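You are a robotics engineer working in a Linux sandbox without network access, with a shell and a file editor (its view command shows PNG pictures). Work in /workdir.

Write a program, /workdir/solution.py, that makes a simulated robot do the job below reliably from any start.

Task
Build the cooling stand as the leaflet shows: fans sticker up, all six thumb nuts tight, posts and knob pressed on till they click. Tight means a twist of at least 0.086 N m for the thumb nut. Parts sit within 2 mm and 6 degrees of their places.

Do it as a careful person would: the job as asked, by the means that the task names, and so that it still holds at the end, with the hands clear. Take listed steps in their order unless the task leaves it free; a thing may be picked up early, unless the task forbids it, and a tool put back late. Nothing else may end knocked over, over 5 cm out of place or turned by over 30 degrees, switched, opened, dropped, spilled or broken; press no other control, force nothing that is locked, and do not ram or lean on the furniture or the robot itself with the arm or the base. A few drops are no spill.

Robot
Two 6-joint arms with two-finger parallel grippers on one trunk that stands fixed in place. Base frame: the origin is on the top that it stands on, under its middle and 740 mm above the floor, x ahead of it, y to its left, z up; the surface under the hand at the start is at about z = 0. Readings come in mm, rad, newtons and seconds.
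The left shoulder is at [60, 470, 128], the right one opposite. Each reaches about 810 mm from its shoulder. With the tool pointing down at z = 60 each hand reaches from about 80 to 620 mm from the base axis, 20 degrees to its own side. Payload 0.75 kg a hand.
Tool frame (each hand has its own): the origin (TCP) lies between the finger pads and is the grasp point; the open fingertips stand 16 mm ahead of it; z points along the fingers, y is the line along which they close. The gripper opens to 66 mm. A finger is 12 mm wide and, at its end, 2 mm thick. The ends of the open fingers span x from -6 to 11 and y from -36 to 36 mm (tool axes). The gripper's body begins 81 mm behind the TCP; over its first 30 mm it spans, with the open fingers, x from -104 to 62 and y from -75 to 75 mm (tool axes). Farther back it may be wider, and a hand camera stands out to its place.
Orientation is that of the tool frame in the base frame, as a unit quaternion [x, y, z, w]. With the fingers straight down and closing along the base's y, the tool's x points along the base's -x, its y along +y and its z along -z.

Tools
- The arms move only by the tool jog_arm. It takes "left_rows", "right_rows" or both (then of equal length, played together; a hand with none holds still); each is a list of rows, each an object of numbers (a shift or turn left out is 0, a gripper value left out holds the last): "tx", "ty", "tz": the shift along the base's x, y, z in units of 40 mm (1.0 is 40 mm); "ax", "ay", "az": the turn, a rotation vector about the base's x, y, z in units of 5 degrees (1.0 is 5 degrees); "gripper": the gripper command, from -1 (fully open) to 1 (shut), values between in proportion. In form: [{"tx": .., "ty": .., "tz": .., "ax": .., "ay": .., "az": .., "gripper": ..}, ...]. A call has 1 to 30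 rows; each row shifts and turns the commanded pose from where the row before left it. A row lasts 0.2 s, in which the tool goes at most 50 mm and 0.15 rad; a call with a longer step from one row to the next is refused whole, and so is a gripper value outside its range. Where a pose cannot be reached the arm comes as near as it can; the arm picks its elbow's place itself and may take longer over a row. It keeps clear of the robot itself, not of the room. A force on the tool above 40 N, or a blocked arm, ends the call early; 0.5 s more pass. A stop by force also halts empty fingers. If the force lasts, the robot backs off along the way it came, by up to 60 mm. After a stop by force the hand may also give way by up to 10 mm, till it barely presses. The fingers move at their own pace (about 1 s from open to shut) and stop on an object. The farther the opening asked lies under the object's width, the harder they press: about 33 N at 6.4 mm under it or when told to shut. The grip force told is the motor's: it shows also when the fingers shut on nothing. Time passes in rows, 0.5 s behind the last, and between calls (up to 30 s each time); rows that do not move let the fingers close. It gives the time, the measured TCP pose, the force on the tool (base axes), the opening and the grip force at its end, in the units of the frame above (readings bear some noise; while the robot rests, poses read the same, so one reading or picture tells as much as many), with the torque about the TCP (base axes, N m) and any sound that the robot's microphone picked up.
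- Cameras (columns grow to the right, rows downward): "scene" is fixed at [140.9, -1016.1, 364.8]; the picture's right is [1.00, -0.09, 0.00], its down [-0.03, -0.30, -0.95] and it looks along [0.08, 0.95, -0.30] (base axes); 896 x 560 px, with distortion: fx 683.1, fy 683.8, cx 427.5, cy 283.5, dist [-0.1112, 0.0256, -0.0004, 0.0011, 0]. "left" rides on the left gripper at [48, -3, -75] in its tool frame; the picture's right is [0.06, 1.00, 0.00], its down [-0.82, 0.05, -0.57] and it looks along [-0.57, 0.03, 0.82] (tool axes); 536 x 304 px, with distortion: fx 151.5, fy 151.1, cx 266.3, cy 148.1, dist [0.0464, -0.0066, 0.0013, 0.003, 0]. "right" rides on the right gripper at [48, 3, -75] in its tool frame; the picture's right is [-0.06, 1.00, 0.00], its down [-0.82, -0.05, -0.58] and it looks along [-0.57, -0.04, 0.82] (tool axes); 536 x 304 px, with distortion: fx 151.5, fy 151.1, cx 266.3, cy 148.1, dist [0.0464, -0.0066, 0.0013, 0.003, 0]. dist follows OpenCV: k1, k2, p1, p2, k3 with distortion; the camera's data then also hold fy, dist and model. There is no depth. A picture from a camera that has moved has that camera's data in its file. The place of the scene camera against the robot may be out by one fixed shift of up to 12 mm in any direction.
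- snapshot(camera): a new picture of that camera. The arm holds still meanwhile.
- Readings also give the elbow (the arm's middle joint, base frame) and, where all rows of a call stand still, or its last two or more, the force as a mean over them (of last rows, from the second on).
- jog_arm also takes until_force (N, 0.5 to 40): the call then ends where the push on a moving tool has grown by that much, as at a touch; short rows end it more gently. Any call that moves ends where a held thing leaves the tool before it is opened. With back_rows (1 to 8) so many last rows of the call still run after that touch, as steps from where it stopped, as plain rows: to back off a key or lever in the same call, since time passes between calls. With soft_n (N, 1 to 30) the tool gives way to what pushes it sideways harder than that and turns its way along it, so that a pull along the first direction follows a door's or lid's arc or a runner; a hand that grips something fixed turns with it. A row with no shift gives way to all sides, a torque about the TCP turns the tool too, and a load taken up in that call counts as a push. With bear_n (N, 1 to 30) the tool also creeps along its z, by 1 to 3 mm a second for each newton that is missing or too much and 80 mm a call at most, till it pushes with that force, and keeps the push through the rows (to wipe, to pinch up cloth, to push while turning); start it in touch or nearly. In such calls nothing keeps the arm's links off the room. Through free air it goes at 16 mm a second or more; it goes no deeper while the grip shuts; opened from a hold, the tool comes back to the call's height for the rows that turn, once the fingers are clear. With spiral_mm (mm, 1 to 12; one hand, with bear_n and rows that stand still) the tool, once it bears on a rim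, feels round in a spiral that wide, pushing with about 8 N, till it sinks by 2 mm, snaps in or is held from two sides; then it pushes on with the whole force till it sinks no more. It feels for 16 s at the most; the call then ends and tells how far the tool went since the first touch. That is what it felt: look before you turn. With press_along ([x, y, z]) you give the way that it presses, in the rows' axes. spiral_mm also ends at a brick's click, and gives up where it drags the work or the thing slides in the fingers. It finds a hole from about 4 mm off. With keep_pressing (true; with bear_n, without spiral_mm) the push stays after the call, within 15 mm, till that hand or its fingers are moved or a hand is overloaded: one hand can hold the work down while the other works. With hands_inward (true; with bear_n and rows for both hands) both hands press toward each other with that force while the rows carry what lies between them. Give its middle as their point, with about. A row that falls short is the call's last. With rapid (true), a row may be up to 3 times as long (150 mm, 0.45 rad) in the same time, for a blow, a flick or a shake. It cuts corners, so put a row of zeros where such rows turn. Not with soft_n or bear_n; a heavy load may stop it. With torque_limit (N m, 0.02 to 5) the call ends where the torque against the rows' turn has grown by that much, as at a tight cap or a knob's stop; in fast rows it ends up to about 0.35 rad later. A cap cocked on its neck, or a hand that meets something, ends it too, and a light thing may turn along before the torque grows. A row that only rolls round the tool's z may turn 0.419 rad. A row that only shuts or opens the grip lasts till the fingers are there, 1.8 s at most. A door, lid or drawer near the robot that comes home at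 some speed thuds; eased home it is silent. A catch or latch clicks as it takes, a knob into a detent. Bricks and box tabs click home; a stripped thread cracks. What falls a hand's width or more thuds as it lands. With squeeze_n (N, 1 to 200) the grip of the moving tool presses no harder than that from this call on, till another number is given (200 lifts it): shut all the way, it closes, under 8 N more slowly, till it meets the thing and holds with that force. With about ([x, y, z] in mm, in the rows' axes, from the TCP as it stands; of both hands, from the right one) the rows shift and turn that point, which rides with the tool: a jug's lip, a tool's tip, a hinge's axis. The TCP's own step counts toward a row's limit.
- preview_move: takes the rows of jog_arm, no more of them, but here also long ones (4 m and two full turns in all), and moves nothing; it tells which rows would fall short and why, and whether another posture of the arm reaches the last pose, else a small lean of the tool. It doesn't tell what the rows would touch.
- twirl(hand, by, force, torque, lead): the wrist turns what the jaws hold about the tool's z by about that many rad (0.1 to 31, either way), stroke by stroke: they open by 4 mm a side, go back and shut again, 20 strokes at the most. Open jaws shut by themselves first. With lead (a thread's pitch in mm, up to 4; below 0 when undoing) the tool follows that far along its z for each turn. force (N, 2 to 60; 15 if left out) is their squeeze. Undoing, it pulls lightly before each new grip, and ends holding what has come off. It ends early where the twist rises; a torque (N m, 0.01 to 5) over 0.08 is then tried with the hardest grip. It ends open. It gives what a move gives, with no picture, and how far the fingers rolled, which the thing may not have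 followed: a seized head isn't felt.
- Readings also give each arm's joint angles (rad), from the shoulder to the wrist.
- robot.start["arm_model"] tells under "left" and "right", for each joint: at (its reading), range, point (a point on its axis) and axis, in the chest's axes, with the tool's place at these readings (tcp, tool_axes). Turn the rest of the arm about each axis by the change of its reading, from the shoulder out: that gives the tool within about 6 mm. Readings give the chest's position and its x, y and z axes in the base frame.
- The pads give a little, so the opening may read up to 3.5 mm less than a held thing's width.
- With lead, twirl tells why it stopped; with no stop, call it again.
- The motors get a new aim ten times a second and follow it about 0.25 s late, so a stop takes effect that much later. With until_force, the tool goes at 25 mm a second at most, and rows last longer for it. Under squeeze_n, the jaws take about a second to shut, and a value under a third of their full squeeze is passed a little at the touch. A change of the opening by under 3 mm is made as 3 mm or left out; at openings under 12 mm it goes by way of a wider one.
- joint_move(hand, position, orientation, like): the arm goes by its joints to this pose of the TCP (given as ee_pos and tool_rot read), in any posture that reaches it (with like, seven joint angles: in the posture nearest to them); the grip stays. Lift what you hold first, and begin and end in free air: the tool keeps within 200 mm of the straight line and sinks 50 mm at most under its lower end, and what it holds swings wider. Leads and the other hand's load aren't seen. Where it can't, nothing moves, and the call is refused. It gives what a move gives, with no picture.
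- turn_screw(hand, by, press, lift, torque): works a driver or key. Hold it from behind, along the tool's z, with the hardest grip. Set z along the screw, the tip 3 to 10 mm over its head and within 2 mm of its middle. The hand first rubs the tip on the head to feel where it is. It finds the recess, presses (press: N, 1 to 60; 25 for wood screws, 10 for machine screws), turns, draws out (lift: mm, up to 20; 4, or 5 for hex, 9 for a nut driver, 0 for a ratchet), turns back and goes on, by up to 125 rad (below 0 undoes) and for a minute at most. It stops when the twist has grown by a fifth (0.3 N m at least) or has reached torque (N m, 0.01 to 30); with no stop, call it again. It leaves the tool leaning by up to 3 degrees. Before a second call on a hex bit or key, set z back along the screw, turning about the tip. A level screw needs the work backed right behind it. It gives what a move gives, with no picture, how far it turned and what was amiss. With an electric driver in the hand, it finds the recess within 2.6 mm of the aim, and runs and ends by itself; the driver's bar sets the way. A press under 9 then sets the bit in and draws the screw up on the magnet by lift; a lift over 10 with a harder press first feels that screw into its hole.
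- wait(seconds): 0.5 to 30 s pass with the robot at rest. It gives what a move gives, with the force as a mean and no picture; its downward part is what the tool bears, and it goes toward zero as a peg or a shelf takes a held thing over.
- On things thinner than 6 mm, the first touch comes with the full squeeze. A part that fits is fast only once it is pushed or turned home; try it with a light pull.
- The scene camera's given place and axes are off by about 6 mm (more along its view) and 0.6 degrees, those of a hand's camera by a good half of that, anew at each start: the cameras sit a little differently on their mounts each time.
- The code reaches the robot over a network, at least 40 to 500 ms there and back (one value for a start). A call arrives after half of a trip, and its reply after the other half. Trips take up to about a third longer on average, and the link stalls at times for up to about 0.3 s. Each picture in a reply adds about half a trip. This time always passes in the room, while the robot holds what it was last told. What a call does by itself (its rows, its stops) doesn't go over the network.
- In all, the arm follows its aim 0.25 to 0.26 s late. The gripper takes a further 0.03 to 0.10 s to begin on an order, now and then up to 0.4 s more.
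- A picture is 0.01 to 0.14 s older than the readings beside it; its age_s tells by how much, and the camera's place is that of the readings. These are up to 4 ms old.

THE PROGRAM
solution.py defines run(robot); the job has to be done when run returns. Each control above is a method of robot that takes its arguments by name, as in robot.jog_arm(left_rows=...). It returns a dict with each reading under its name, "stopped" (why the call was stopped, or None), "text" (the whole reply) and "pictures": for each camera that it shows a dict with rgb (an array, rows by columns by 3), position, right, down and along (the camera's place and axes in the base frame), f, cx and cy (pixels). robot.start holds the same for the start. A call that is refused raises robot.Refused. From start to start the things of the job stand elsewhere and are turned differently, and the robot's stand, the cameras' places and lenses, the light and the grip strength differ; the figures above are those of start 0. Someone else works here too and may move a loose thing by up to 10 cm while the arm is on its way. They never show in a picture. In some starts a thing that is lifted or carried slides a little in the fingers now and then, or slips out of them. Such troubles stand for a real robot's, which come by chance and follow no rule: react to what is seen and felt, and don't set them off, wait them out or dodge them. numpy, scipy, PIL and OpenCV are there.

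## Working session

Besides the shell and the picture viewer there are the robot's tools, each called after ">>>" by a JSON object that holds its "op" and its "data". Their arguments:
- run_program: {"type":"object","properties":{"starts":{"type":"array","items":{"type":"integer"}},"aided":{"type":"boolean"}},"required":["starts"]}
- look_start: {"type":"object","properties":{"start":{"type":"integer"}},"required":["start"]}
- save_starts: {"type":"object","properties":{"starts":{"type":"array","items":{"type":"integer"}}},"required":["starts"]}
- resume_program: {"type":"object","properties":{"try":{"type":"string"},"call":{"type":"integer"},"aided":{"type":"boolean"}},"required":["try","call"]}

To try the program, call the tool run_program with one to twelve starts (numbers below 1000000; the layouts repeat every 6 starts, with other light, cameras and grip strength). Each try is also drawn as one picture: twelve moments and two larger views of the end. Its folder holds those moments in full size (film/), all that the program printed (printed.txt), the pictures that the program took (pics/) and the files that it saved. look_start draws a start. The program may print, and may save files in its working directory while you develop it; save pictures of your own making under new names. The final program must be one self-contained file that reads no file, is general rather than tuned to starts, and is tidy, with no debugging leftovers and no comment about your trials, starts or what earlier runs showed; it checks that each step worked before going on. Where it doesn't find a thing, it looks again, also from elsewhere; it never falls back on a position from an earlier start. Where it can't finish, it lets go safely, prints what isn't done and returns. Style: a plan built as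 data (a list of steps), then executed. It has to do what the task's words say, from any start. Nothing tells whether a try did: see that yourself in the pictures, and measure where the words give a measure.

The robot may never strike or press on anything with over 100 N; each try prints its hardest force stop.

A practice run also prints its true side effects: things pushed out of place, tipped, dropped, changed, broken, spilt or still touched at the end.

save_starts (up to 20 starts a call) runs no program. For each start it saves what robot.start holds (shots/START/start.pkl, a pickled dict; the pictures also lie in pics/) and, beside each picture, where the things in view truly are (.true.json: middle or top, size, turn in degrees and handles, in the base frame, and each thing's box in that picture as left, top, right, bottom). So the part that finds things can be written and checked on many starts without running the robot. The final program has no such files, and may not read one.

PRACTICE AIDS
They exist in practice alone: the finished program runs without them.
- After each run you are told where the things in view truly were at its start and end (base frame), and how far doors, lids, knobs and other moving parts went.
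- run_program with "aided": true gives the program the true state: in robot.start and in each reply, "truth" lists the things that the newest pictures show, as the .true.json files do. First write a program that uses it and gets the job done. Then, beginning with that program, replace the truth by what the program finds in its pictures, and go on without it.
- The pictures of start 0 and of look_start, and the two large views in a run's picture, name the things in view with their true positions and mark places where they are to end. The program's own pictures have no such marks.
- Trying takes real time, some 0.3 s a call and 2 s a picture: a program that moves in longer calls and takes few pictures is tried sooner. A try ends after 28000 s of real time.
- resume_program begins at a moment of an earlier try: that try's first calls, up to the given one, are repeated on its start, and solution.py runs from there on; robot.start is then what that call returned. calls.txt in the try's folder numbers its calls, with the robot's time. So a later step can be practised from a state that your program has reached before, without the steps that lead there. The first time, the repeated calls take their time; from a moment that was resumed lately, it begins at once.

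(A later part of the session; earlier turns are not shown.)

```bash
cd /workdir/dev; cat src/60_builder.py
```

```text
# ---------------------------------------------------------------------------- the plan

@dataclass(frozen=True, eq=False)
class Step:
    name: str
    actions: tuple  # the builder's methods that carry it out and check it
    kind: Kind = None
    seat: np.ndarray = None  # where the middle of the part's top face ends, in the base's frame
    pin: float = 0.0  # the height of the stud or peg that it goes over
    play: float = 0.0  # how far it slides down that pin


def make_plan():
    plan, top = [Step("finding the base", ("find_base",)), Step("finding the parts", ("survey",))], 0.0
    for kind in (FILTER, FAN, GUARD):
        plan += [Step(f"{kind.name} {number}", ("put_on", "check"), kind, station + (top + kind.height) * UP,
                      STUD_HEIGHT, STUD_HEIGHT - top) for number, station in enumerate(STATIONS, 1)]
        top += kind.height
    for kind, fasten, places, floor, pin, play in ((NUT, "screw_down", STUDS, top, STUD_HEIGHT, 4),
                                                   (POST, "press_home", PEGS, 0, PEG_HEIGHT, 8.5),
                                                   (KNOB, "press_home", [SHAFT], 0, PEG_HEIGHT, 8.5)):
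        plan += [Step(f"{kind.name} {number}", ("put_on", fasten, "check"), kind,
                      place + (floor + kind.height) * UP, pin, play) for number, place in enumerate(places, 1)]
    return plan + [Step("taking the hands away", ("withdraw",))]


# Views of the base: the point on it (x, y), the camera's distance, its yaw, pitch and roll in degrees.
CALIBRATION_VIEWS = [
    (0, 10, 250, 0, -8, 0), (0, 10, 230, 35, 0, 8), (40, 10, 200, 60, -10, -10), (-60, 10, 190, 20, 18, 0),
    (-70, 10, 190, -25, 0, 18), (0, 10, 200, -55, -5, 0), (70, 10, 190, -25, 15, -15),
    (80, 10, 180, 15, -22, -5), (0, 10, 175, 0, 5, 22), (-20, 10, 175, 10, -25, 0),
    (0, 10, 175, 0, 20, -15), (0, 10, 260, 10, 10, 0)]
ENOUGH_VIEWS = 7
# The points of the table from which it is searched for parts.
SURVEY_POINTS = [(260, -480), (410, -480), (420, -350), (300, -380), (190, -330), (150, -200), (410, -210),
                 (410, -80), (280, -60), (150, -70), (210, 70), (370, 60)]
PAD_MIDDLE = 1.5  # along the tool's x
NUT_TWIST = 0.13  # N m, well over the least that counts as tight
WIND = 2.7  # the wrist turns a nut from this far one way to this far the other way


def viewing(target, distance, yaw, pitch=0.0, roll=0.0):
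    """The tool pose whose camera has the target in the part of its picture clear of the fingers."""
    pose = pointing_down((0, 0, 0), yaw, pitch, roll)
    return frame(target - apply(pose, (48 - 0.26 * distance, 0, -75 + 0.966 * distance)), pose[:3, :3])


def holding(kind, pitch=0.0, shift=0.0):
    """The tool's pose in a part's frame when it holds the part, shift off its middle along x."""
    axes = pointing_down((0, 0, 0), 0, pitch)[:3, :3]
    depth = kind.grip_depth - 5 * abs(np.sin(pitch))
    return frame((shift, 0, -0.6 * depth) - axes @ (PAD_MIDDLE, 0, TIP - 0.4 * depth), axes)


class PinSearch:
    """Where a pin may lie against the place where it was seen, given where it was not felt."""

    def __init__(self):
        span = np.arange(-4, 4.1, 0.25)
        self.places = plane_grid(span, span, 0)
        distance = norm(self.places, axis=-1)
        self.belief = np.exp(-0.5 * (distance / 0.6) ** 2) + 0.08 * np.exp(-0.5 * (distance / 1.6) ** 2)

    def best(self):
        return self.places.reshape(-1, 3)[cv2.GaussianBlur(self.belief, (0, 0), 2.4).argmax()]

    def missed(self, offset):
        self.belief *= 1 - 0.85 * np.exp(-(norm(self.places[..., :2] - offset[:2], axis=-1) / 0.9) ** 4)


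# ---------------------------------------------------------------------------- the builder

class Builder:
    def __init__(self, robot):
        self.left, self.right = Arm(robot, "left"), Arm(robot, "right")
        self.bench = Bench([self.left.shoulder, self.right.shoulder])
        self.middle = 0.0  # where the right fingers meet, along the tool's y
        self.surveys = 0
        self.fumbled = None  # the held part, if it has once failed to go on
        self.lost = None  # a part that has gone astray, where it was last
        self.missed = []  # tool poses at which taking a part went wrong

    # ------------------------------------------------------------ looking

    def park(self, arm):
        arm.travel(pointing_down((330, 0.88 * arm.shoulder[1], 270)), 150)

    def look_at(self, arm, target, distance, yaw, pitch=0.0, roll=0.0):
        """A picture of a point, from as nearly that way as the arm can reach; None if it cannot."""
        view = viewing(target, distance, yaw, pitch, roll)
        back = frame(target, rotation(heading(arm.bearing(target) - np.pi / 2) * 5 * DEG)) @ frame(-target)
        for _ in range(10):
            if self.bench.gaps(apply(view, hand_points(FULL_OPENING))).min() > 12 and arm.allowed(view, 120):
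                arm.travel(view, 120, None if arm.held else FULL_OPENING)
                return arm.look()
            view = back @ view
        return None

    def find_base(self, _step):
        arm = self.right
        self.park(self.left)
        for place in ((260, -220), (260, -350), (260, -100)):
            arm.travel(viewing(np.r_[place, PLATE_Z], 300, 0, -8 * DEG), 150)
            picture = arm.look()
            fit = search_base(picture)
            if fit.support > 0.7:
                arm.calibration.add(arm.q, picture, fit)
                self.bench.base = arm.calibration.update(level(*fit.pose[:2, 3], PLATE_Z, yaw_of(fit.pose)),
                                                         (100, 100, 1))
                return self.calibrate(arm)
        raise Failed("the base is not in sight")

    def calibrate(self, arm):
        bench, calibration, whites = self.bench, arm.calibration, []
        base_spread = (100, 100, 1) if arm is self.right else (0.1, 0.1, 0.0005)
        for x, y, distance, yaw, pitch, roll in CALIBRATION_VIEWS:
            target = apply(bench.base, (x, y, 0))
            target -= max(norm((target - arm.shoulder)[:2]) - 620, 0) * heading(arm.bearing(target))
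            facing = yaw_of(bench.base) + np.pi / 2 if arm is self.right else arm.bearing(target)
            picture = self.look_at(arm, target, distance, facing + yaw * DEG, pitch * DEG, roll * DEG)
            if picture is None:
                continue
            picture = bench.without_built(picture, bench.base)
            fit = fit_edges([(picture, picture.gray)], base_edges, bench.base, [15, 15, 15, 0.08, 0.08, 0.08],
                            (7, 5, 3, 2, 1.5))
            if fit.support < 0.7:
                fit = search_base(picture)
            if fit.support > 0.7:
                calibration.add(arm.q, picture, fit)
                bench.base = calibration.update(bench.base, base_spread)
                pixels = picture.project(apply(fit.pose, plane_grid(np.arange(-40, 41, 20), [-25], 0)))
                whites += list(sample(picture.rgb, pixels)[0][picture.shows(pixels)])
        if len(calibration.views) < ENOUGH_VIEWS:
            raise Failed(f"the {arm.side} camera does not see the base well enough")
        arm.white = arm.white * np.median(whites / np.mean(whites, 1)[:, None], 0)

    def survey(self, _step=None):
        """Looks the table over for loose parts, each time from other places."""
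        arm = self.right
        turn, distance = ((0, 240), (35, 215), (-35, 270))[self.surveys % 3]
        self.surveys += 1
        for place in SURVEY_POINTS:
            picture = self.look_at(arm, np.r_[place, 0.0], distance, arm.bearing(place) + turn * DEG)
            if picture is not None:
                self.bench.note(picture, place, 220)

    def locate_base(self, picture, least_support=0.45):
        """The base's pose as this picture shows it; where little of it shows, mostly as last seen."""
        bench = self.bench
        for spread in (3, 0.3):
            fit = bench.fit_base(picture, bench.base, spread, (5, 3, 2, 1.5))
            if fit.matched > 18:
                break
        note('   base', round(fit.support, 2), round(fit.matched), show(fit.pose))
        if fit.support < least_support:
            raise Failed("the base is not where it was")
        bench.base = level(*fit.pose[:2, 3], PLATE_Z, yaw_of(fit.pose))
        return fit.pose

    def find_base_again(self):
        """Looks at the whole base, which may have been moved with all that is built on it."""
        bench, known = self.bench, self.bench.base
        for distance, turn in ((260, 0), (300, 40), (300, -40)):
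            picture = self.look_at(self.right, known[:3, 3], distance, yaw_of(known) + np.pi / 2 + turn * DEG)
            if picture is None:
                continue
            guesses = [known] + guess_base(picture, yaw_of(known) + np.arange(-60, 61, 6) * DEG)
            fit = max((bench.fit_base(picture, guess, 15, (9, 7, 5, 3, 2, 1.5)) for guess in guesses),
                      key=lambda fit: fit.matched)
            note('   base again', round(fit.support, 2), round(fit.matched), show(fit.pose))
            if fit.support > 0.7 and fit.matched > 35:
                bench.base = level(*fit.pose[:2, 3], PLATE_Z, yaw_of(fit.pose))
                return
        raise Failed("the base is not in sight")

    def seek(self, kind, place):
        """Looks round a place for a part that has fallen; tells whether one was found."""
        arm, bench = self.right, self.bench
        views = [self.look_at(arm, np.r_[place, 20], 200, arm.bearing(place) + turn * DEG, pitch * DEG)
                 for turn, pitch in ((0, 0), (70, -10), (-70, -10))]
        found = list(filter(bench.could_be_new, find_fallen(list(filter(None, views)), kind, place, bench.base)))
        note('   sought', arm.robot.n, [(round(part.support, 2), show(part.pose)) for part in sorted(found, key=lambda part: -part.support)][:3])
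        if found:
            part = max(found, key=lambda part: part.support)
            bench.loose = [other for other in bench.loose if not other.overlaps(part)] + [part]
        return bool(found)

    def find_part(self, kind):
        """The loose part of a kind that is best taken next: a fallen one first, as it may be in the way."""
        def choices():
            return [part for part in self.bench.loose if part.kind is kind]

        def cost(part):
            return next(self.grips(self.right, part), [100])[0] - 10 * part.support - 1000 * part.fallen

        if self.lost and (self.lost.kind is not kind or self.seek(kind, self.lost.place)):
            self.lost = None
        if not choices():
            self.survey()
        for place in [self.bench.base[:2, 3]] + SURVEY_POINTS:
            if choices():
                return min(choices(), key=cost)
            self.seek(kind, np.array(place))
        raise Failed(f"no {kind.name} is in sight")

    # ------------------------------------------------------------ taking parts

    def grips(self, arm, part):
        """The ways to take a part that the arm can reach, as (cost, turn, grip), the best first."""
        kind, bearing, ways = part.kind, arm.bearing(part.place), []
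        hand = hand_points(kind.opening, kind.width)
        turns = np.arange(0, 360, 180 if kind is GUARD and not part.fallen else 90 if kind.square else 15) * DEG
        if not kind.square:
            turns += bearing - yaw_of(part.pose)
        pitches = (0, -8, 8, -15, 15, -22, 22, -30) + (30, -38, 38) * part.fallen
        shifts = (0, -12, 12) + (-19, 19) * part.fallen if kind.square else [0]
        for turn, pitch, shift in itertools.product(turns, pitches, shifts):
            grip = holding(kind, pitch * DEG, shift)
            tool = part.pose @ level(0, 0, 0, turn) @ grip
            spin = abs(wrapped(yaw_of(tool) + np.pi - bearing))
            if spin < 155 * DEG:
                points = apply(tool, hand)
                tight = crowding(self.bench.gaps(points, part)) + 20 * max(-points[:, 2].min(), 0)
                tried = sum(norm((tool - other)[:3, 3]) < 8 and abs(tool[:3, 1] @ other[:3, 1]) > 0.9
                            for other in self.missed)
                reach = norm((apply(tool, (0, 0, -40)) - arm.shoulder)[:2])
                cramped = max(135 + 40 * min(1.6 * np.sin(spin), 1) - reach, 0)  # by the arm's own body
                lean = np.arccos(min(-tool[2, 2], 1))
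                cost = tight + 30 * tried + cramped + spin + 9 * lean + 0.15 * abs(pitch) + 0.7 * abs(shift)
                ways.append((cost, turn, grip, tool))
        for cost, turn, grip, tool in sorted(ways, key=lambda way: way[0]):
            if arm.solve(raised(tool, TRAVEL_Z + 40 - tool[2, 3] / 2)) is not None and arm.solve(tool) is not None:
                yield cost, turn, grip

    def choose_grip(self, arm, part):
        """Turns the part's frame to the best way to take it, and returns the tool's pose in that frame."""
        ways = list(itertools.islice(self.grips(arm, part), 40))
        for margin, (_, turn, grip) in itertools.product((6, 2), ways):
            pose, inward = part.pose @ level(0, 0, 0, turn), frame(-margin * heading(arm.bearing(part.place)))
            if arm.allowed(inward @ pose @ grip, part.kind.travel_height):
                part.pose = pose
                return grip
        self.bench.loose.remove(part)
        raise Failed(f"no way to take the {part.kind.name}")

    def hover(self, arm, part, goal):
        near = norm((goal - arm.tool)[:2, 3]) < 30
        arm.travel(goal, 0 if near else part.kind.travel_height, part.kind.opening)
        if not self.bench.see_again(arm.look(), part):
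            raise Failed(f"the {part.kind.name} is not where it was")

    def pick(self, arm, part):
        kind = part.kind

        def over(height):
            return raised(part.pose @ grip, height)

        grip = self.choose_grip(arm, part)
        self.hover(arm, part, over(kind.grip_depth + max(TRAVEL_Z - part.pose[2, 3], 45)))
        grip = self.choose_grip(arm, part)
        self.hover(arm, part, over(kind.grip_depth + 25))
        self.bench.loose.remove(part)
        self.lost = part
        self.missed.append(over(0))
        arm.move(over(kind.grip_depth + 8))
        arm.settle(over(kind.grip_depth + 4), tolerance=0.8, tries=3, free=not part.fallen)
        arm.move(over(0), step=8, free=False)
        arm.settle(over(0), tolerance=0.8, free=not part.fallen)
        if not kind.fills(arm.grip(0)):
            raise Failed(f"the fingers did not close on the {kind.name}")
        seen = inverse(arm.tool) @ part.pose
        arm.held = Sighting(kind, pointing_down((seen[0, 3], self.middle if arm is self.right else 0, seen[2, 3]),
                                                0, np.arctan2(seen[0, 2], -seen[2, 2])))
        note('   took', arm.robot.n, show(inverse(seen) @ arm.held.pose))
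        self.lost, self.missed = None, []
        arm.rise(25)

    def put_down(self, arm):
        """Sets the held part on a free spot of the table, where the right arm can take it well."""
        bench, kind = self.bench, arm.held.kind
        spots = []
        for x, y in itertools.product(np.arange(100, 420, 15.0), np.arange(-520, 120, 15.0)):
            reaches = [norm((x, y) - each.shoulder[:2]) for each in (arm, self.right)]
            rim = np.array([x, y, 0]) + (kind.width / 2 + 12) * heading(np.arange(12) * np.pi / 6)
            spots.append((0.15 * sum(max(0, reach - 545, 220 - reach) for reach in reaches)
                          + 0.01 * norm((x, y) - arm.tool[:2, 3]) + max(0, 20 - bench.gaps(rim).min()), x, y))
        for _, x, y in sorted(spots)[:100]:
            pose = level(x, y, kind.height, arm.bearing((x, y)))
            tool = pose @ inverse(arm.held.pose)
            if bench.gaps(apply(tool, hand_points(kind.opening))).min() > 3 and arm.allowed(tool, kind.travel_height):
                arm.travel(raised(tool, 15), kind.travel_height)
                arm.settle(raised(tool, 6), tolerance=1, tries=2)
                arm.move(raised(tool, -1), step=4, free=False)
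                self.release(arm)
                bench.loose.append(Sighting(kind, pose, 0.5, 300.0))
                return bench.loose[-1]
        raise Failed(f"no room to lay the {kind.name} down")

    def relay(self, part):
        """The left arm brings a part within reach of the right one."""
        self.park(self.right)
        if len(self.left.calibration.views) < ENOUGH_VIEWS:
            self.calibrate(self.left)
        self.pick(self.left, part)
        part = self.put_down(self.left)
        self.park(self.left)
        return part

    def release(self, arm):
        kind, arm.held = arm.held.kind, None
        arm.grip(kind.opening)
        arm.rise(kind.grip_depth + 12)

    def fetch(self, part):
        way = next(self.grips(self.right, part), None)
        far = norm(part.place - self.right.shoulder[:2]) > 570
        if way is None or far and -way[2][2, 2] < np.cos(10 * DEG):
            part = self.relay(part)
        self.pick(self.right, part)
        held = self.right.held.pose
        if part.fallen and (abs(held[0, 3]) > 9 or abs(held[0, 2]) > np.sin(20 * DEG)):  # too awkward to work with
            self.pick(self.right, self.put_down(self.right))

    # ------------------------------------------------------------ putting parts on

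    def best_turn(self, step, held):
        """The part's turn against the base that leaves the hand most room at its seat."""
        arm, bench, kind = self.right, self.bench, step.kind
        ahead = arm.bearing(bench.seat(step)[:3, 3]) - yaw_of(bench.base)

        def cost(turn):
            tool = bench.base @ level(*step.seat, turn) @ inverse(held)
            tight = 0 if kind.square else crowding(bench.gaps(apply(tool, hand_points(kind.opening))))
            return (tight + 0.05 * abs(wrapped(turn - ahead)) / DEG
                    + 100 * (arm.solve(raised(tool, 60)) is None))

        return min(np.arange(0, 360, 90 if kind.square else 10) * DEG, key=cost)

    def measure_held(self, picture):
        """Finds how the part sits in the right fingers."""
        arm = self.right
        held, pose = arm.held, arm.tool @ arm.held.pose
        if held.kind.square:
            fit = fit_part([picture], held.kind, pose, (3, 1, 2, 0.01, 0.1, 0.02), (4.5, 3.3, 2, 1.3, 0))
        else:
            fit = fit_outline(picture, held.kind, pose, (3, 0.3, 0.05, 0.003, 0.05 if held.kind is POST else 0.003))
        note('   held', arm.robot.n, round(fit.support, 2), round(fit.matched), show(inverse(pose) @ fit.pose),
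             (inverse(arm.tool) @ fit.pose)[:3, 3])
        if fit.support < 0.3:
            raise Failed(f"the {held.kind.name} is not seen in the fingers")
        held.pose = inverse(arm.tool) @ fit.pose
        if held.kind.square:
            self.middle = held.pose[1, 3]

    def line_up(self, step):
        """Brings the held part over its pin; returns the tool's pose at which the two touch."""
        arm, bench, kind = self.right, self.bench, step.kind
        touching = level(*step.seat[:2], step.pin + kind.height, self.best_turn(step, arm.held.pose))
        if not kind.square:
            backdrop = np.array([np.clip(step.seat[0], -100, 100), -30, 44 + kind.height])
            showing = frame(backdrop - 22 * touching[:3, 0], touching[:3, :3])
            arm.travel(bench.base @ showing @ inverse(arm.held.pose), kind.travel_height)
            self.measure_held(arm.look())
        arm.travel(raised(bench.base @ touching @ inverse(arm.held.pose), 10), kind.travel_height)
        picture = arm.look()
        if kind.square:
            self.measure_held(picture)
        picture.hide(kind.corners(arm.tool @ arm.held.pose))
        return self.locate_base(picture) @ touching @ inverse(arm.held.pose)

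    def feel_in(self, step, touching):
        """Sets the part down lightly, where its pin most likely is, till it sinks over the pin."""
        arm, search = self.right, PinSearch()
        underside = apply(arm.held.pose, -step.kind.height * UP)
        top, enough = touching[2, 3], min(0.6 * step.play, 4)
        for _ in range(12):
            goal = frame(search.best() + (top - touching[2, 3]) * UP) @ touching
            arm.settle(arm.calibration.tool(arm.swing(arm.solve(goal), 3)), underside)
            arm.follow([arm.swing(arm.q, top - depth - arm.tool[2, 3]) for depth in (0, 3)], free=False)
            height = np.inf
            while top - enough < arm.tool[2, 3] < height - 0.6:
                height = arm.tool[2, 3]
                arm.follow([arm.swing(arm.q, -3)], free=False)
            note('   tap', arm.robot.n, search.best()[:2], apply(arm.tool, underside) - apply(touching, underside))
            if arm.tool[2, 3] <= top - enough:
                return top
            search.missed(apply(arm.tool, underside) - apply(touching, underside))
            top = max(top, arm.tool[2, 3])
            arm.follow([arm.swing(arm.q, top + 3 - arm.tool[2, 3])], free=False)
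        raise Failed(f"the {step.kind.name} does not go over its pin")

    def put_on(self, step):
        arm, bench, kind = self.right, self.bench, step.kind
        if step in bench.built:
            return
        arm.sounds = ""
        if arm.held is None:
            part = self.find_part(kind)
            offset = apply(inverse(bench.seat(step)), part.pose[:3, 3])
            if norm(offset[:2]) < 3 and offset[2] < (3 if kind.square else 6.5):
                bench.loose.remove(part)
                bench.built.append(step)
                return
            self.fetch(part)
        touching = self.line_up(step)
        top = self.feel_in(step, touching)
        bottom = top - step.play + max(kind.grip_depth - kind.height, 0)
        arm.press(frame(arm.tool[:3, 3], touching[:3, :3]), bottom, 8 if kind.square else 0)
        note('   short', arm.robot.n, arm.tool[2, 3] - bottom)
        if kind.square and arm.tool[2, 3] > bottom + 4:
            raise Failed(f"the {kind.name} jams on the studs")
        bench.built.append(step)
        self.release(arm)

    def take_nut(self, step, offset, afresh):
        """Grips the nut on its stud with the wrist wound back, offset along the pads."""
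        arm = self.right

        def wound():
            top = self.bench.seat(step)[:3, 3]
            return level(*top, arm.bearing(top) + WIND) @ holding(NUT) @ frame((PAD_MIDDLE - offset, 0, 0))

        if afresh or arm.adrift:
            arm.travel(raised(wound(), 22), wound()[2, 3] + 22, NUT.width + 10)
            self.locate_base(arm.look(), 0)
            arm.move(raised(wound(), 4), step=8)
        else:
            arm.roll(-WIND - arm.q[5])
        arm.settle(wound(), tolerance=0.8, tries=3)
        if not NUT.fills(arm.grip(0)):
            raise Failed("the fingers did not close on the nut")
        arm.follow([arm.swing(arm.q, -1.5)], free=False)

    def screw_down(self, step):
        """Turns the nut down in long strokes, and once it bears, slowly till it is tight."""
        arm, bears, tight = self.right, False, NUT_TWIST
        for stroke in range(20):
            self.take_nut(step, 2.0 if bears else 0.5, stroke % 4 == 0)
            start, before = arm.q[5], apply(inverse(arm.tool), self.bench.seat(step)[:3, 3])
            if bears:
                stopped = arm.roll(0.6, 0.05, torque_limit=tight)
            else:
                stopped = arm.roll(WIND - arm.q[5], 0.2, torque_limit=0.045)
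            note('   stroke', arm.robot.n, bears, round(arm.q[5] - start, 2), before, apply(inverse(arm.tool), self.bench.seat(step)[:3, 3]), arm.opening, stopped, arm.sounds)
            arm.grip(NUT.width + 10)
            if bears and "torque" in str(stopped):
                arm.rise(20)
                return
            tight = max(tight - 0.015 * bears, 0.1)
            bears = bool(stopped) and not bears
        raise Failed("the nut does not come tight")

    def press_home(self, step):
        """Presses on the part's top with the shut fingertips till it snaps home."""
        arm = self.right
        if "snap" in arm.sounds:
            return
        top = self.bench.seat(step)[:3, 3]
        tool = pointing_down(top, arm.bearing(top)) @ frame((-2.5, 0, -TIP))
        arm.travel(raised(tool, 12), tool[2, 3] + 12, 0)
        arm.grip(0)
        arm.settle(raised(tool, 5), tolerance=0.8)
        arm.press(tool, tool[2, 3] - 4, 32)
        note('   pressed', arm.robot.n, arm.tool[:3, 3] - tool[:3, 3], arm.sounds)
        arm.rise(15)
        if "snap" not in arm.sounds:
            raise Failed(f"the {step.kind.name} did not click")

    def check(self, step):
        """Makes sure in a picture that the part sits at its place."""
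        arm, bench, kind = self.right, self.bench, step.kind
        top = bench.seat(step)[:3, 3]
        picture = self.look_at(arm, top, 140, arm.bearing(top))
        if picture is None:
            raise Failed(f"the {kind.name}'s place cannot be looked at")
        seat = self.locate_base(picture) @ frame(step.seat)
        fit = fit_part([picture], kind, seat, (0.4, 0.4, 3, 0.03, 0.03, 0.02), (4, 3, 2, 0))
        note('   check', arm.robot.n, round(fit.support, 2), round(fit.matched), show(inverse(seat) @ fit.pose))
        high = fit.pose[2, 3] > seat[2, 3] + 4
        if fit.support < (0.6 if kind.square else 0.3) or high and kind.square:
            bench.built.remove(step)
            self.lost = Sighting(kind, seat)
            raise Failed(f"the {kind.name} is not at its place")
        if high:
            raise Failed(f"the {kind.name} stands too high")

    # ------------------------------------------------------------ when something goes wrong

    def lift_clear(self):
        """Notes what has left the fingers, and lifts the hands over all that is on the table."""
        for arm in (self.left, self.right):
            if arm.held and not arm.held.kind.fills(arm.opening):
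                self.lost, arm.held = Sighting(arm.held.kind, arm.tool @ arm.held.pose), None
            if arm.tool[2, 3] < TRAVEL_Z + TIP:
                if not arm.held:
                    arm.grip(min(arm.opening + 12, FULL_OPENING))
                arm.rise(TRAVEL_Z + TIP + 10 - arm.tool[2, 3])

    def recover(self):
        """Gets ready to try a step again; a part that twice would not go on is gripped afresh."""
        self.lift_clear()
        if self.left.held:
            self.put_down(self.left)
        if self.left.tool[1, 3] < 300:
            self.park(self.left)
        if len(self.right.calibration.views) >= ENOUGH_VIEWS:
            self.find_base_again()
        if self.right.held and self.right.held is self.fumbled and self.right.held.kind is not GUARD:
            self.put_down(self.right)
        self.fumbled = self.right.held

    def withdraw(self, _step=None):
        """Lays down whatever is held and takes both hands away."""
        self.lift_clear()
        for arm in (self.left, self.right):
            if arm.held:
                self.put_down(arm)
            self.park(arm)
```

```bash
cd /workdir/dev; cat src/50_bench.py src/70_run.py log.py e13.py c_whole.py c_round.py; cat mk.sh ed.py
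```

```text
# ---------------------------------------------------------------------------- the table

TRAVEL_Z = 95.0  # nothing on the table reaches this high
EASEL_FOOT = 470.0  # the leaflet leans back at 60 degrees from here or farther out

# Points on the outside of a finger (the +y one, shut) and of the gripper's body, in the tool frame.
FINGER_SKIN = np.array([(x, y, z) for z, y in ((16, 3), (11, 5), (6, 7), (0, 10), (-6, 12), (-14, 16), (-22, 19),
                                               (-29, 25), (-36, 31), (-50, 42))
                        for x in np.linspace(-7, 11, 7)], float)
BODY_SKIN = np.array([(x, side * y, -81) for x, y in ((62, 0), (62, 25), (20, 75), (-20, 75), (-104, 22))
                      for side in (-1, 1)], float)


def hand_points(opening, width=None):
    """Points on the hand, and where its fingers pass as they shut down to width."""
    finger = np.vstack([FINGER_SKIN + (0, half, 0) for half in np.arange(opening / 2, (width or opening) / 2 - 3, -3)])
    return np.vstack([finger, finger * (1, -1, 1), BODY_SKIN])


def gap_to(points, pose, half, square):
    """How far points are from an upright block or cylinder with its top face at pose."""
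    local = apply(inverse(pose), points)
    aside = (np.abs(local[:, :2]) - half).max(1) if square else norm(local[:, :2], axis=1) - half
    return np.maximum(aside, local[:, 2])


def crowding(gaps):
    """What it costs to come this near to things."""
    return sum(weight * np.maximum(room - gaps, 0).sum() for room, weight in ((12, 0.7), (4, 3), (1.5, 15)))


class Bench:
    """What is known of the table: the base, the parts that lie about and the steps that are built."""

    def __init__(self, shoulders):
        self.shoulders = shoulders
        self.base = None
        self.loose = []
        self.built = []

    def seat(self, step):
        return self.base @ frame(step.seat)

    def under_base(self, place):
        return gap_to(np.r_[place, 0][None], self.base, PLATE_HALF, True)[0] < 0

    def without_built(self, picture, base):
        return picture.without([step.kind.corners(base @ frame(step.seat)) for step in self.built])

    def fit_base(self, picture, guess, spread, reaches):
        return fit_edges([(self.without_built(picture, guess), picture.gray)], base_edges, guess,
                         (spread, spread, 0.5, 0.002, 0.002, spread / 150), reaches)

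    def enter(self, part):
        """Lists a part as loose, unless a better sighting tells of something else at its place."""
        rivals = [other for other in self.loose if other.overlaps(part)]
        if all(part.support / part.distance > other.support / other.distance for other in rivals):
            self.loose = [other for other in self.loose if other not in rivals] + [part]

    def note(self, picture, centre, reach):
        for part in find_parts(self.without_built(picture, self.base), KINDS, centre, reach):
            if not self.under_base(part.place):
                self.enter(part)

    def see_again(self, picture, part):
        """Brings a part's pose and its surroundings up to date; tells whether it is still there."""
        self.loose.remove(part)
        fit = fit_lying(picture, part.kind, part.pose)
        note('   again', round(fit.support, 2), show(fit.pose))
        if fit.support > 0.5:
            part.pose, part.distance = fit.pose, 1.0
            self.loose.append(part)
        self.note(picture, part.place, 140)
        part.distance = norm(part.pose[:3, 3] - picture.pose[:3, 3])
        return part in self.loose

    def gaps(self, points, ignored=None):
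        """How near the points come to each thing but the table and the ignored part."""
        bodies = [(self.base, PLATE_HALF, True), (frame((0, 0, 400)), 45, False)]
        for shoulder in self.shoulders:
            bodies += [(frame(shoulder * (1, 1, 0) + height * UP), radius, False)
                       for radius, height in ((100, 20), (62, 400))]
        bodies += [(self.base @ frame(stud + STUD_HEIGHT * UP), 2, False) for stud in STUDS]
        bodies += [(self.seat(step), step.kind.width / 2, step.kind.square) for step in self.built]
        bodies += [(part.pose, part.kind.width / 2, part.kind.square)
                   for part in self.loose if part is not ignored]
        easel = (EASEL_FOOT - points[:, 0]) * np.sin(60 * DEG) + points[:, 2] * np.cos(60 * DEG)
        return np.array([easel.min()] + [gap_to(points, *body).min() for body in bodies])

    def could_be_new(self, part):
        """Whether a fallen part is none of the known ones, nor lies inside anything built."""
        known = ([self.seat(step) for step in self.built if step.kind is part.kind]
                 + [other.pose for other in self.loose if other.kind is part.kind])
        solids = [(self.base, PLATE_HALF, True)] + [(self.seat(step), step.kind.width / 2, step.kind.square)
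                                                    for step in self.built]
        corners = part.kind.corners(part.pose)
        points = np.vstack([corners, (corners + corners.mean(0)) / 2])
        return (all(norm((pose - part.pose)[:3, 3]) > 7 for pose in known) and points[:, 2].min() > -6
                and all(gap_to(points, *solid).min() > -6 for solid in solids))


# ---------------------------------------------------------------------------- carrying out the plan

ATTEMPTS = 10


def carry_out(builder, step, troubles):
    """Tries a step till it works; tells whether it did."""
    for attempt in range(ATTEMPTS):
        try:
            if attempt:
                builder.recover()
            for action in step.actions:
                getattr(builder, action)(step)
            return True
        except troubles as trouble:
            print(f"{step.name}: {trouble}")
    return False


def run(robot):
    builder, plan = Builder(robot), make_plan()
    troubles = (Failed, robot.Refused, np.linalg.LinAlgError)
    for number, step in enumerate(plan):
        if not carry_out(builder, step, troubles):
            carry_out(builder, plan[-1], troubles)
            print("Not done:", ", ".join(left.name for left in plan[number:] if left.kind) or step.name)
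            return
    print("The cooling stand is built.")


# ---- dev only
import pickle, os, time, sys, io, traceback
np.set_printoptions(precision=2, suppress=True, linewidth=200)
def show(T):
    x = untwist(T); return np.r_[x[:3], np.degrees(x[3:])]
TRACE = open('trace.txt', 'w')
def note(*a):
    print(*a, file=TRACE); TRACE.flush()
class Logged:
    def __init__(s, robot):
        s._r = robot; s.start = robot.start; s.Refused = robot.Refused; s.log = []; s.n = 0; s.tag = None; s.truth = robot.start.get('truth')
    def __getattr__(s, name):
        if name.startswith('__'): raise AttributeError(name)
        f = getattr(s._r, name)
        def call(**k):
            s.n += 1
            r = f(**k)
            if 'truth' in r: s.truth = r['truth']
            fr = sys._getframe(1); where = []
            while fr: where.append(fr.f_code.co_name); fr = fr.f_back
            s.log.append(dict(n=s.n, name=name, k=k, tag=s.tag, where=where[:8], r={a: b for a, b in r.items() if a != 'pictures'}))
            return r
        return call
PICS = []; BUILDER = []
_look = Arm.look
def look(s):
    _snap = s.robot.snapshot; got = {}
    class R:
        def snapshot(_, **k):
            got['r'] = _snap(**k); return got['r']
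    keep = s.robot; s.robot = R()
    try: p = _look(s)
    finally: s.robot = keep
    d = dict(got['r']['pictures'][s.side]); d['rgb'] = np.asarray(d['rgb'], np.uint8)
    B = BUILDER[0] if BUILDER else None
    PICS.append(dict(n=keep.n, tag=keep.tag, by=sys._getframe(1 + (sys._getframe(1).f_code.co_name == 'look_at')).f_code.co_name, data=d, pose=p.pose.copy(), tool=s.tool, q=s.q.copy(), opening=s.opening, side=s.side, white=s.white, truth=got['r'].get('truth'),
                     base=B and B.bench.base, built=B and [t.name for t in B.bench.built], held=s.held and (s.held.kind.name, s.held.pose.copy())))
    return p
Arm.look = look
def save(robot, **extra):
    pickle.dump(dict(log=robot.log, pics=PICS, start=robot.start, **extra), open('log.pkl', 'wb'))
def dump_state(B, n):
    def arm(a): return dict(aim=a.aim, adrift=a.adrift, white=a.white, lag=(a.lag.state.copy(), a.lag.covariance.copy()), values=a.calibration.values, views=list(a.calibration.views), reply={k: v for k, v in a.reply.items() if k != 'pictures'})
    S = dict(left=arm(B.left), right=arm(B.right), base=B.bench.base, loose=[(p.kind.name, p.pose, p.support, p.distance) for p in B.bench.loose], built=[t.name for t in B.bench.built], held=B.right.held and (B.right.held.kind.name, B.right.held.pose), middle=B.middle, n=n, start=B.right.robot.start)
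    os.makedirs('states', exist_ok=True); pickle.dump(S, open(f'states/{n}.pkl', 'wb'))
def load_state(robot, path, plan):
    S = pickle.load(open(path, 'rb')); robot.start = S['start']; robot.n = S['n']; B = Builder(robot); K = {k.name: k for k in KINDS}
    for a in (B.left, B.right):
        d = S[a.side]; a.aim = d['aim']; a.adrift = d['adrift']; a.white = d['white']; a.lag.state, a.lag.covariance = d['lag']; a.calibration.adopt(d['values']); a.calibration.views = d['views']; a.take(d['reply'])
    B.bench.base = S['base']; B.bench.loose = [Sighting(K[k], p, s, d) for k, p, s, d in S['loose']]; B.bench.built = [t for t in plan if t.name in S['built']]
    B.middle = S.get('middle', .85); B.right.held = S['held'] and Sighting(K[S["held"][0]], S["held"][1])
    return B
def traced(cls, name, after):
    f = getattr(cls, name)
    def g(s, *a, **k):
        r = f(s, *a, **k); after(s, r, *a, **k); return r
    setattr(cls, name, g)
traced(Arm, 'settle', lambda s, r, goal, *a, **k: note('   settle', s.robot.n, round(r, 2), 'dz', round(s.tool[2, 3] - goal[2, 3], 2), 'lean', np.degrees(rotation_vector(goal[:3, :3] @ s.tool[:3, :3].T))))
traced(Arm, 'grip', lambda s, r, o, **k: note('   grip', s.robot.n, o, '->', r, s.read('grip_force'), 'tool', s.tool[:3, 3]))
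def brief(r): return {k: v for k, v in r.items() if k not in ('truth', 'text', 'pictures', 'right_tool_rot', 'right_elbow', 'right_joint angles', 'right_ee_pos') and not k.startswith(('left', 'chest', 'right joints')) and v is not None}
# dev runner: whole plan with trace; optional injected slips
import builtins, random
traced(Builder,'choose_grip',lambda s,r,arm,p: note('  grasp',arm.side,p.kind.name,p.pose[:3,3],'spin',round(wrapped(yaw_of(p.pose@r)+np.pi-arm.bearing(p.place))/DEG),'pitch',round(np.arctan2(r[0,2],-r[2,2])/DEG),'x',round(apply(r,(0,0,TIP))[0])))
traced(Builder,'survey',lambda s,r,*a: note('survey',s.right.robot.n,' '.join(f"{p.kind.name[-4:]}({p.place[0]:.0f},{p.place[1]:.0f})" for p in s.bench.loose)))
SLIP={}
_send=Arm.send
def send(s,poses,opening=None):
    if s.held and SLIP.get('left',0)>0 and opening is None:
        SLIP['rows']=SLIP.get('rows',0)-len(poses)-5
        if SLIP['rows']<0:
            SLIP['left']-=1; SLIP['rows']=random.uniform(*SLIP['span']); k=random.randrange(len(poses)); held,s.held=s.held,None
            if k>1: _send(s,poses[:k-1])
            _send(s,poses[max(k-1,0):k+2],min(held.kind.width+12,66)); _send(s,[s.aim]*3); s.held=held
            note('  DROPPED',s.robot.n,sys._getframe(3).f_code.co_name,s.tool[:3,3])
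            if s.tool[2,3]<TRAVEL_Z: s.held=None; s.rise(25); s.held=held
            return _send(s,[s.aim],0)
    return _send(s,poses,opening)
Arm.send=send
def run(robot):
    robot=Logged(robot); plan=make_plan(); random.seed(int(robot.start['right_ee_pos'][0]*10+robot.start['left_ee_pos'][1]*1000)); fails=[]
    try:
        if robot.start['t']>1:
            B=load_state(robot,STATE,plan); plan=[t for t in plan if t.kind and t not in B.bench.built]
        else: B=Builder(robot)
        BUILDER.append(B)
        for step in plan:
            if step.kind and not WANT(step): continue
            SLIP.update(left=DROPS(step),span=(10,190)); SLIP['rows']=random.uniform(*SLIP['span'])
            for attempt in range(ATTEMPTS):
                robot.tag=step.name; note(step.name,robot.n,'t',B.right.reply['t'])
                try:
                    if attempt: B.recover()
                    for action in step.actions: getattr(B,action)(step)
                    break
                except (Failed,robot.Refused) as f:
                    note('  FAILED',robot.n,f); fails.append(step.name)
                if attempt>=GIVE_UP: attempt=ATTEMPTS; break
            else: attempt=ATTEMPTS
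            if attempt==ATTEMPTS:
                print('gave up at',step.name)
                if not GO_ON: B.withdraw(); return
                B.lift_clear(); B.lost=None
            dump_state(B,robot.n)
        print('done; retries',len(fails))
    finally: save(robot)
GO_ON=False; STATE=None; WANT=lambda t: True; DROPS=lambda t: 0; GIVE_UP=10
GIVE_UP=5
WANT=lambda t: t.name.endswith(' 1') or t.kind is POST or t.name=='thumb nut 2'; DROPS=lambda t: int(bool(t.kind) and not t.kind.square); GIVE_UP=2; GO_ON=True
SURVEY_ONLY=True
_fp=Builder.find_part
def find_part(s,kind):
    if s.lost and s.lost.kind is kind: note('  lost at',s.lost.place)
    if not [p for p in s.bench.loose if p.kind is kind] and not (s.lost and s.lost.kind is kind): raise Failed('none left')
    if s.lost and s.lost.kind is kind:
        ok=s.seek(kind,s.lost.place); s.lost=None
        if not ok: note('  FAILED NOT FOUND')
        if not [p for p in s.bench.loose if p.kind is kind]: raise Failed('none left')
    return _fp(s,kind)
Builder.find_part=find_part
#!/bin/sh
# mk.sh [extra files]: joins src/*.py and the extras into solution.py
cd /workdir/dev; cat src/*.py "$@" > ../solution.py
def sub(f,a,b,c=1):
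    f={'G':'10_geometry','P':'20_picture','S':'30_base','K':'35_parts','A':'40_arm','B':'50_bench','U':'60_builder','R':'70_run'}.get(f,f); f=f'/workdir/dev/src/{f}.py'
    s=open(f).read(); assert s.count(a)>=1,(f,a); assert c!=1 or s.count(a)==1,(f,a,s.count(a)); open(f,'w').write(s.replace(a,b))
```

```bash
cd /workdir/dev; cat src/20_picture.py src/30_base.py
```

```text
# ---------------------------------------------------------------------------- pictures

# Corners of the finger and of its carriage on the +y side of the shut gripper (tool frame).
FINGER = [(8, 0, 16), (-3, 0, 16), (8, 3, 16), (-20, 0, -62), (17, 0, -58), (13, 19, -22),
          (17, 42, -50), (-8, 42, -50)]
CARRIAGE = [(13, 19, -22), (15, 55, -30), (19, 80, -44), (10, 120, -62), (-8, 0, -62)]


class Picture:
    """A hand camera's picture, with the camera's pose in the world and what hides its view."""

    def __init__(self, data, pose, white=(1, 1, 1)):
        self.rgb = np.asarray(data["rgb"], np.float32) / np.float32(white)
        self.gray = self.rgb.mean(2)
        self.focal = np.array([data["f"], data.get("fy", data["f"])])
        self.centre = np.array([data["cx"], data["cy"]])
        self.distortion = np.array(data.get("dist", np.zeros(5)), float)
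        self.pose = pose
        self.clear = np.ones(self.gray.shape, np.uint8)

    def project(self, points):
        local = apply(inverse(self.pose), points)
        aside = norm(local[..., :2], axis=-1)
        depth = np.maximum(local[..., 2], aside / 2.35 + 1e-6)  # the lens model holds only this far out
        x, y = local[..., 0] / depth, local[..., 1] / depth
        k1, k2, p1, p2, k3 = self.distortion
        r2 = x * x + y * y
        gain = 1 + r2 * (k1 + r2 * (k2 + r2 * k3))
        bent = np.stack([x * gain + 2 * p1 * x * y + p2 * (r2 + 2 * x * x),
                         y * gain + 2 * p2 * x * y + p1 * (r2 + 2 * y * y)], -1)
        beyond = depth / np.maximum(local[..., 2], depth / 20)
        return bent * beyond[..., None] * self.focal + self.centre

    def hide(self, corners, margin=3):
        """Marks the view of the convex body with these corners as blocked."""
        if apply(inverse(self.pose), corners)[:, 2].min() < 0:
            return
        hull = cv2.convexHull(np.round(self.project(corners)).astype(np.int32))
        cv2.fillConvexPoly(self.clear, hull, 0)
        cv2.polylines(self.clear, [hull], True, 0, 2 * margin + 1)

    def without(self, bodies, margin=2):
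        """A copy of the picture in which these bodies are hidden."""
        picture = copy.copy(self)
        picture.clear = self.clear.copy()
        for corners in bodies:
            picture.hide(corners, margin)
        return picture

    def hide_fingers(self, tool, opening, margin):
        for side, body in itertools.product((-1, 1), (FINGER, CARRIAGE)):
            self.hide(apply(tool, (np.array(body) + (0, opening / 2, 0)) * (1, side, 1)), margin)
        self.clear[-45:] = 0

    def shows(self, pixels):
        pixels = pixels.astype(np.float32).reshape(-1, 1, 2) if pixels.ndim < 3 else pixels
        inside = np.zeros_like(self.clear)
        inside[3:-3, 3:-3] = self.clear[3:-3, 3:-3]
        return np.squeeze(sample(inside, pixels, cv2.INTER_NEAREST)) > 0

    def top_view(self, image, grid):
        """The image at a grid of world points, and where the picture shows them."""
        pixels = self.project(grid)
        return sample(image, pixels, cv2.INTER_LINEAR), self.shows(pixels)


def sample(image, pixels, how=cv2.INTER_CUBIC):
    return cv2.remap(image, pixels.astype(np.float32), None, how)


def plane_grid(xs, ys, z):
    x, y = np.meshgrid(xs, ys)
    return np.stack([x, y, np.full(x.shape, float(z))], -1)


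# An edge model has one row a point: place (3), tangent (3), the way to the darker side (3), weight.

def edges(points, darker, tangents=None, weight=1.0):
    darker = np.broadcast_to(darker, np.shape(points))
    tangents = np.cross(UP, darker) if tangents is None else np.broadcast_to(tangents, darker.shape)
    return np.c_[points, tangents, darker, np.broadcast_to(weight, len(darker))]


def circle_edges(centre, radius, count, darker_outside, weight=1.0):
    out = heading((np.arange(count) + 0.5) * 2 * np.pi / count)
    return edges(centre + radius * out, out if darker_outside else -out, weight=weight)


def rounded_outline(half_x, half_y, radius, step):
    """Points and outward normals of a rectangle with round corners."""
    points, normals = [], []
    for quarter, (ahead, aside) in enumerate([(half_x, half_y), (half_y, half_x)] * 2):
        count = int(2 * (aside - radius) / step)
        along = ((np.arange(count) + 0.5) / count * 2 - 1) * (aside - radius)
        arc = heading(np.array([1, 3, 5]) * np.pi / 12)
        turn = rotation(UP * quarter * np.pi / 2).T
        points += [np.c_[np.full(count, ahead), along, np.zeros(count)] @ turn,
                   ((ahead - radius, aside - radius, 0) + radius * arc) @ turn]
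        normals += [np.tile(turn[0], (count, 1)), arc @ turn]
    return np.vstack(points), np.vstack(normals)


def find_edges(image, pixels, normals, reach):
    """Along each normal, the offset and the strength of the best step from bright to dark."""
    steps = np.arange(-reach - 1, reach + 1.01, 0.25)
    line = pixels[:, None] + steps[None, :, None] * normals[:, None]
    across = (normals[:, ::-1] * (-1, 1))[:, None]
    profile = sum(sample(image, line + k * across) for k in (-0.7, 0, 0.7)) / 3
    smooth = (profile[:, :-2] + profile[:, 1:-1] + profile[:, 2:]) / 3
    drop, steps = smooth[:, :-4] - smooth[:, 4:], steps[4:-4]
    before, middle, after = drop[:, :-2], drop[:, 1:-1], drop[:, 2:]
    score = np.where((middle >= before) & (middle > after), middle, 0)
    score *= np.exp(-0.5 * (steps / reach) ** 2)
    best = np.arange(len(pixels)), score.argmax(1)
    bend = np.minimum(before[best] - 2 * middle[best] + after[best], -1e-6)
    offset = steps[best[1]] + 0.125 * np.clip((before[best] - after[best]) / bend, -1, 1)
    return offset, np.where(score[best] > 0, middle[best], 0)


@dataclass
class Fit:
    pose: np.ndarray
    information: np.ndarray
    matched: float  # how many of the model's points lie on edges
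    support: float  # their share of the points in view


class EdgeMatch:
    """The edges that an image has near those of a model at a pose."""

    def __init__(self, picture, image, model, pose, reach):
        rows = model(apply(inverse(pose), picture.pose[:3, 3]))
        self.picture, self.points = picture, rows[:, :3]
        pixels = picture.project(apply(pose, self.points))
        along, darker = (picture.project(apply(pose, self.points + 0.1 * rows[:, k:k + 3])) - pixels
                         for k in (3, 6))
        self.normals = along[:, ::-1] * (1, -1) / (norm(along, axis=1)[:, None] + 1e-9)
        self.normals *= np.sign((self.normals * darker).sum(1))[:, None]
        offset, self.strength = find_edges(image, pixels, self.normals, reach)
        self.seen = picture.shows(pixels) * rows[:, 9]
        self.targets = pixels + offset[:, None] * self.normals

    def misses(self, pose):
        return ((self.targets - self.picture.project(apply(pose, self.points))) * self.normals).sum(1)


def fit_edges(views, model, pose, spread, reaches, contrast=6.0):
    """Moves a model from pose till its edges lie on those of the views, each a picture and an image of it.

    model gives the edges for a camera place in its own frame; spread is how far the pose may be
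    out, along and about its own axes; reaches are the search widths in pixels, coarse to fine.
    """
    def misses(trial):
        return np.concatenate([match.misses(trial) for match in matches])

    start, prior = pose, np.diag(np.asarray(spread, float) ** -2)
    for reach in reaches:
        matches = [EdgeMatch(picture, image, model, pose, reach) for picture, image in views]
        found = np.concatenate([match.seen * (match.strength > contrast) for match in matches])
        width = max(0.35, reach / 3)
        for _ in range(4):
            miss = misses(pose)
            slopes = np.stack([(miss - misses(pose @ twist(e))) / 1e-4 for e in np.eye(6) * 1e-4], 1)
            weights = found / (1 + (miss / width) ** 2) ** 2 / width ** 2
            information = slopes.T @ (slopes * weights[:, None])
            pull = slopes.T @ (weights * miss) - prior @ untwist(inverse(start) @ pose)
            pose = pose @ twist(np.linalg.solve(information + prior, pull))
    matched = (found * (np.abs(misses(pose)) < 0.7)).sum()
    return Fit(pose, information, matched, matched / max(sum(match.seen.sum() for match in matches), 1))


def correlation(view, shown, template, weights):
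    """The weighted correlation of a template with the shown part of a view, at every place."""
    shown = shown.astype(np.float32)

    def total(image, kernel):
        return cv2.filter2D(image, -1, kernel.astype(np.float32), borderType=cv2.BORDER_CONSTANT)

    view = (view - view.mean()) * shown
    cover = total(shown, weights) + 1e-3
    mean_view, mean_template = total(view, weights) / cover, total(shown, weights * template) / cover
    joint = total(view, weights * template) / cover - mean_view * mean_template
    view_spread = total(view * view, weights) / cover - mean_view ** 2
    template_spread = total(shown, weights * template ** 2) / cover - mean_template ** 2
    score = joint / np.sqrt(np.maximum(view_spread, 25) * np.maximum(template_spread, 0.02))
    return score * np.sqrt(np.clip(cover / weights.sum(), 0, 1))


# ---------------------------------------------------------------------------- the stand's base

# The base's frame lies in the middle of its top plate, x along it, y towards the fan stations.
PLATE_Z = 28.0
PLATE_HALF = (145.0, 70.0)
STATIONS = [np.array([x, 15.0, 0.0]) for x in (-75, 0, 75)]
VENT_RADIUS = 23.0
STUD_HEIGHT = 34.0
STUDS = [station + (side * 20, side * 20, 0) for station in STATIONS for side in (-1, 1)]
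PEGS = [np.array([x, y, 0.0]) for y in (52, -52) for x in (-127, 127)]
SHAFT = np.array([0.0, -50.0, 0.0])
PEG_HEIGHT = 10.0
PLATE_OUTLINE = rounded_outline(*PLATE_HALF, 10, 6)
VENT_EDGES = [circle_edges(station, VENT_RADIUS, 36, False) for station in STATIONS]


def base_edges(camera):
    """The vents, and the plate's rounded rim where the camera's sight lines graze it."""
    points, out = PLATE_OUTLINE
    fillet = 1.5
    axis = points - (fillet + 0.25) * out - fillet * UP
    beyond = ((axis - camera) * out).sum(1)
    grazed = (camera[2] * out + beyond[:, None] * UP) / np.hypot(beyond, camera[2])[:, None]
    rim = np.where(beyond[:, None] > 0, grazed, (out + UP) / np.sqrt(2))
    return np.vstack([edges(axis + fillet * rim, out, weight=np.where(beyond > 0, 1, 0.05))]
                     + VENT_EDGES)


def guess_base(picture, yaws):
    """The likeliest poses of the base, from anywhere in the picture and with one of these yaws."""
    step = 4.0
    centre = picture.pose[:3, 3]
    span = np.arange(-400, 401, step)
    grid = plane_grid(centre[0] + span, centre[1] + span, PLATE_Z)
    view, shown = picture.top_view(cv2.GaussianBlur(picture.gray, (0, 0), 0.8), grid)
    patch = plane_grid(*[np.arange(-180, 181, step)] * 2, 0)
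    guesses = []
    for yaw in yaws:
        local = patch @ rotation(UP * yaw)
        outside = (np.abs(local[..., :2]) - PLATE_HALF).max(-1)
        vent = np.min([norm(local - station, axis=-1) for station in STATIONS], 0) < VENT_RADIUS
        score = correlation(view, shown, (outside < 0) & ~vent, (outside < 16) * (1.0 + 2 * vent))
        best = np.unravel_index(score.argmax(), score.shape)
        guesses.append((score[best], level(*grid[best], yaw)))
    return [pose for _, pose in sorted(guesses, key=lambda guess: -guess[0])[:5]]


def search_base(picture):
    """The bare base's pose in the picture of a camera whose own pose is only roughly known."""
    fits = [fit_edges([(picture, picture.gray)], base_edges, pose, [30, 30, 30, 0.15, 0.15, 0.2],
                      (9, 7, 5, 4, 3, 2, 1.5)) for pose in guess_base(picture, np.arange(0, 360, 6) * DEG)]
    return max(fits, key=lambda fit: fit.matched)
```

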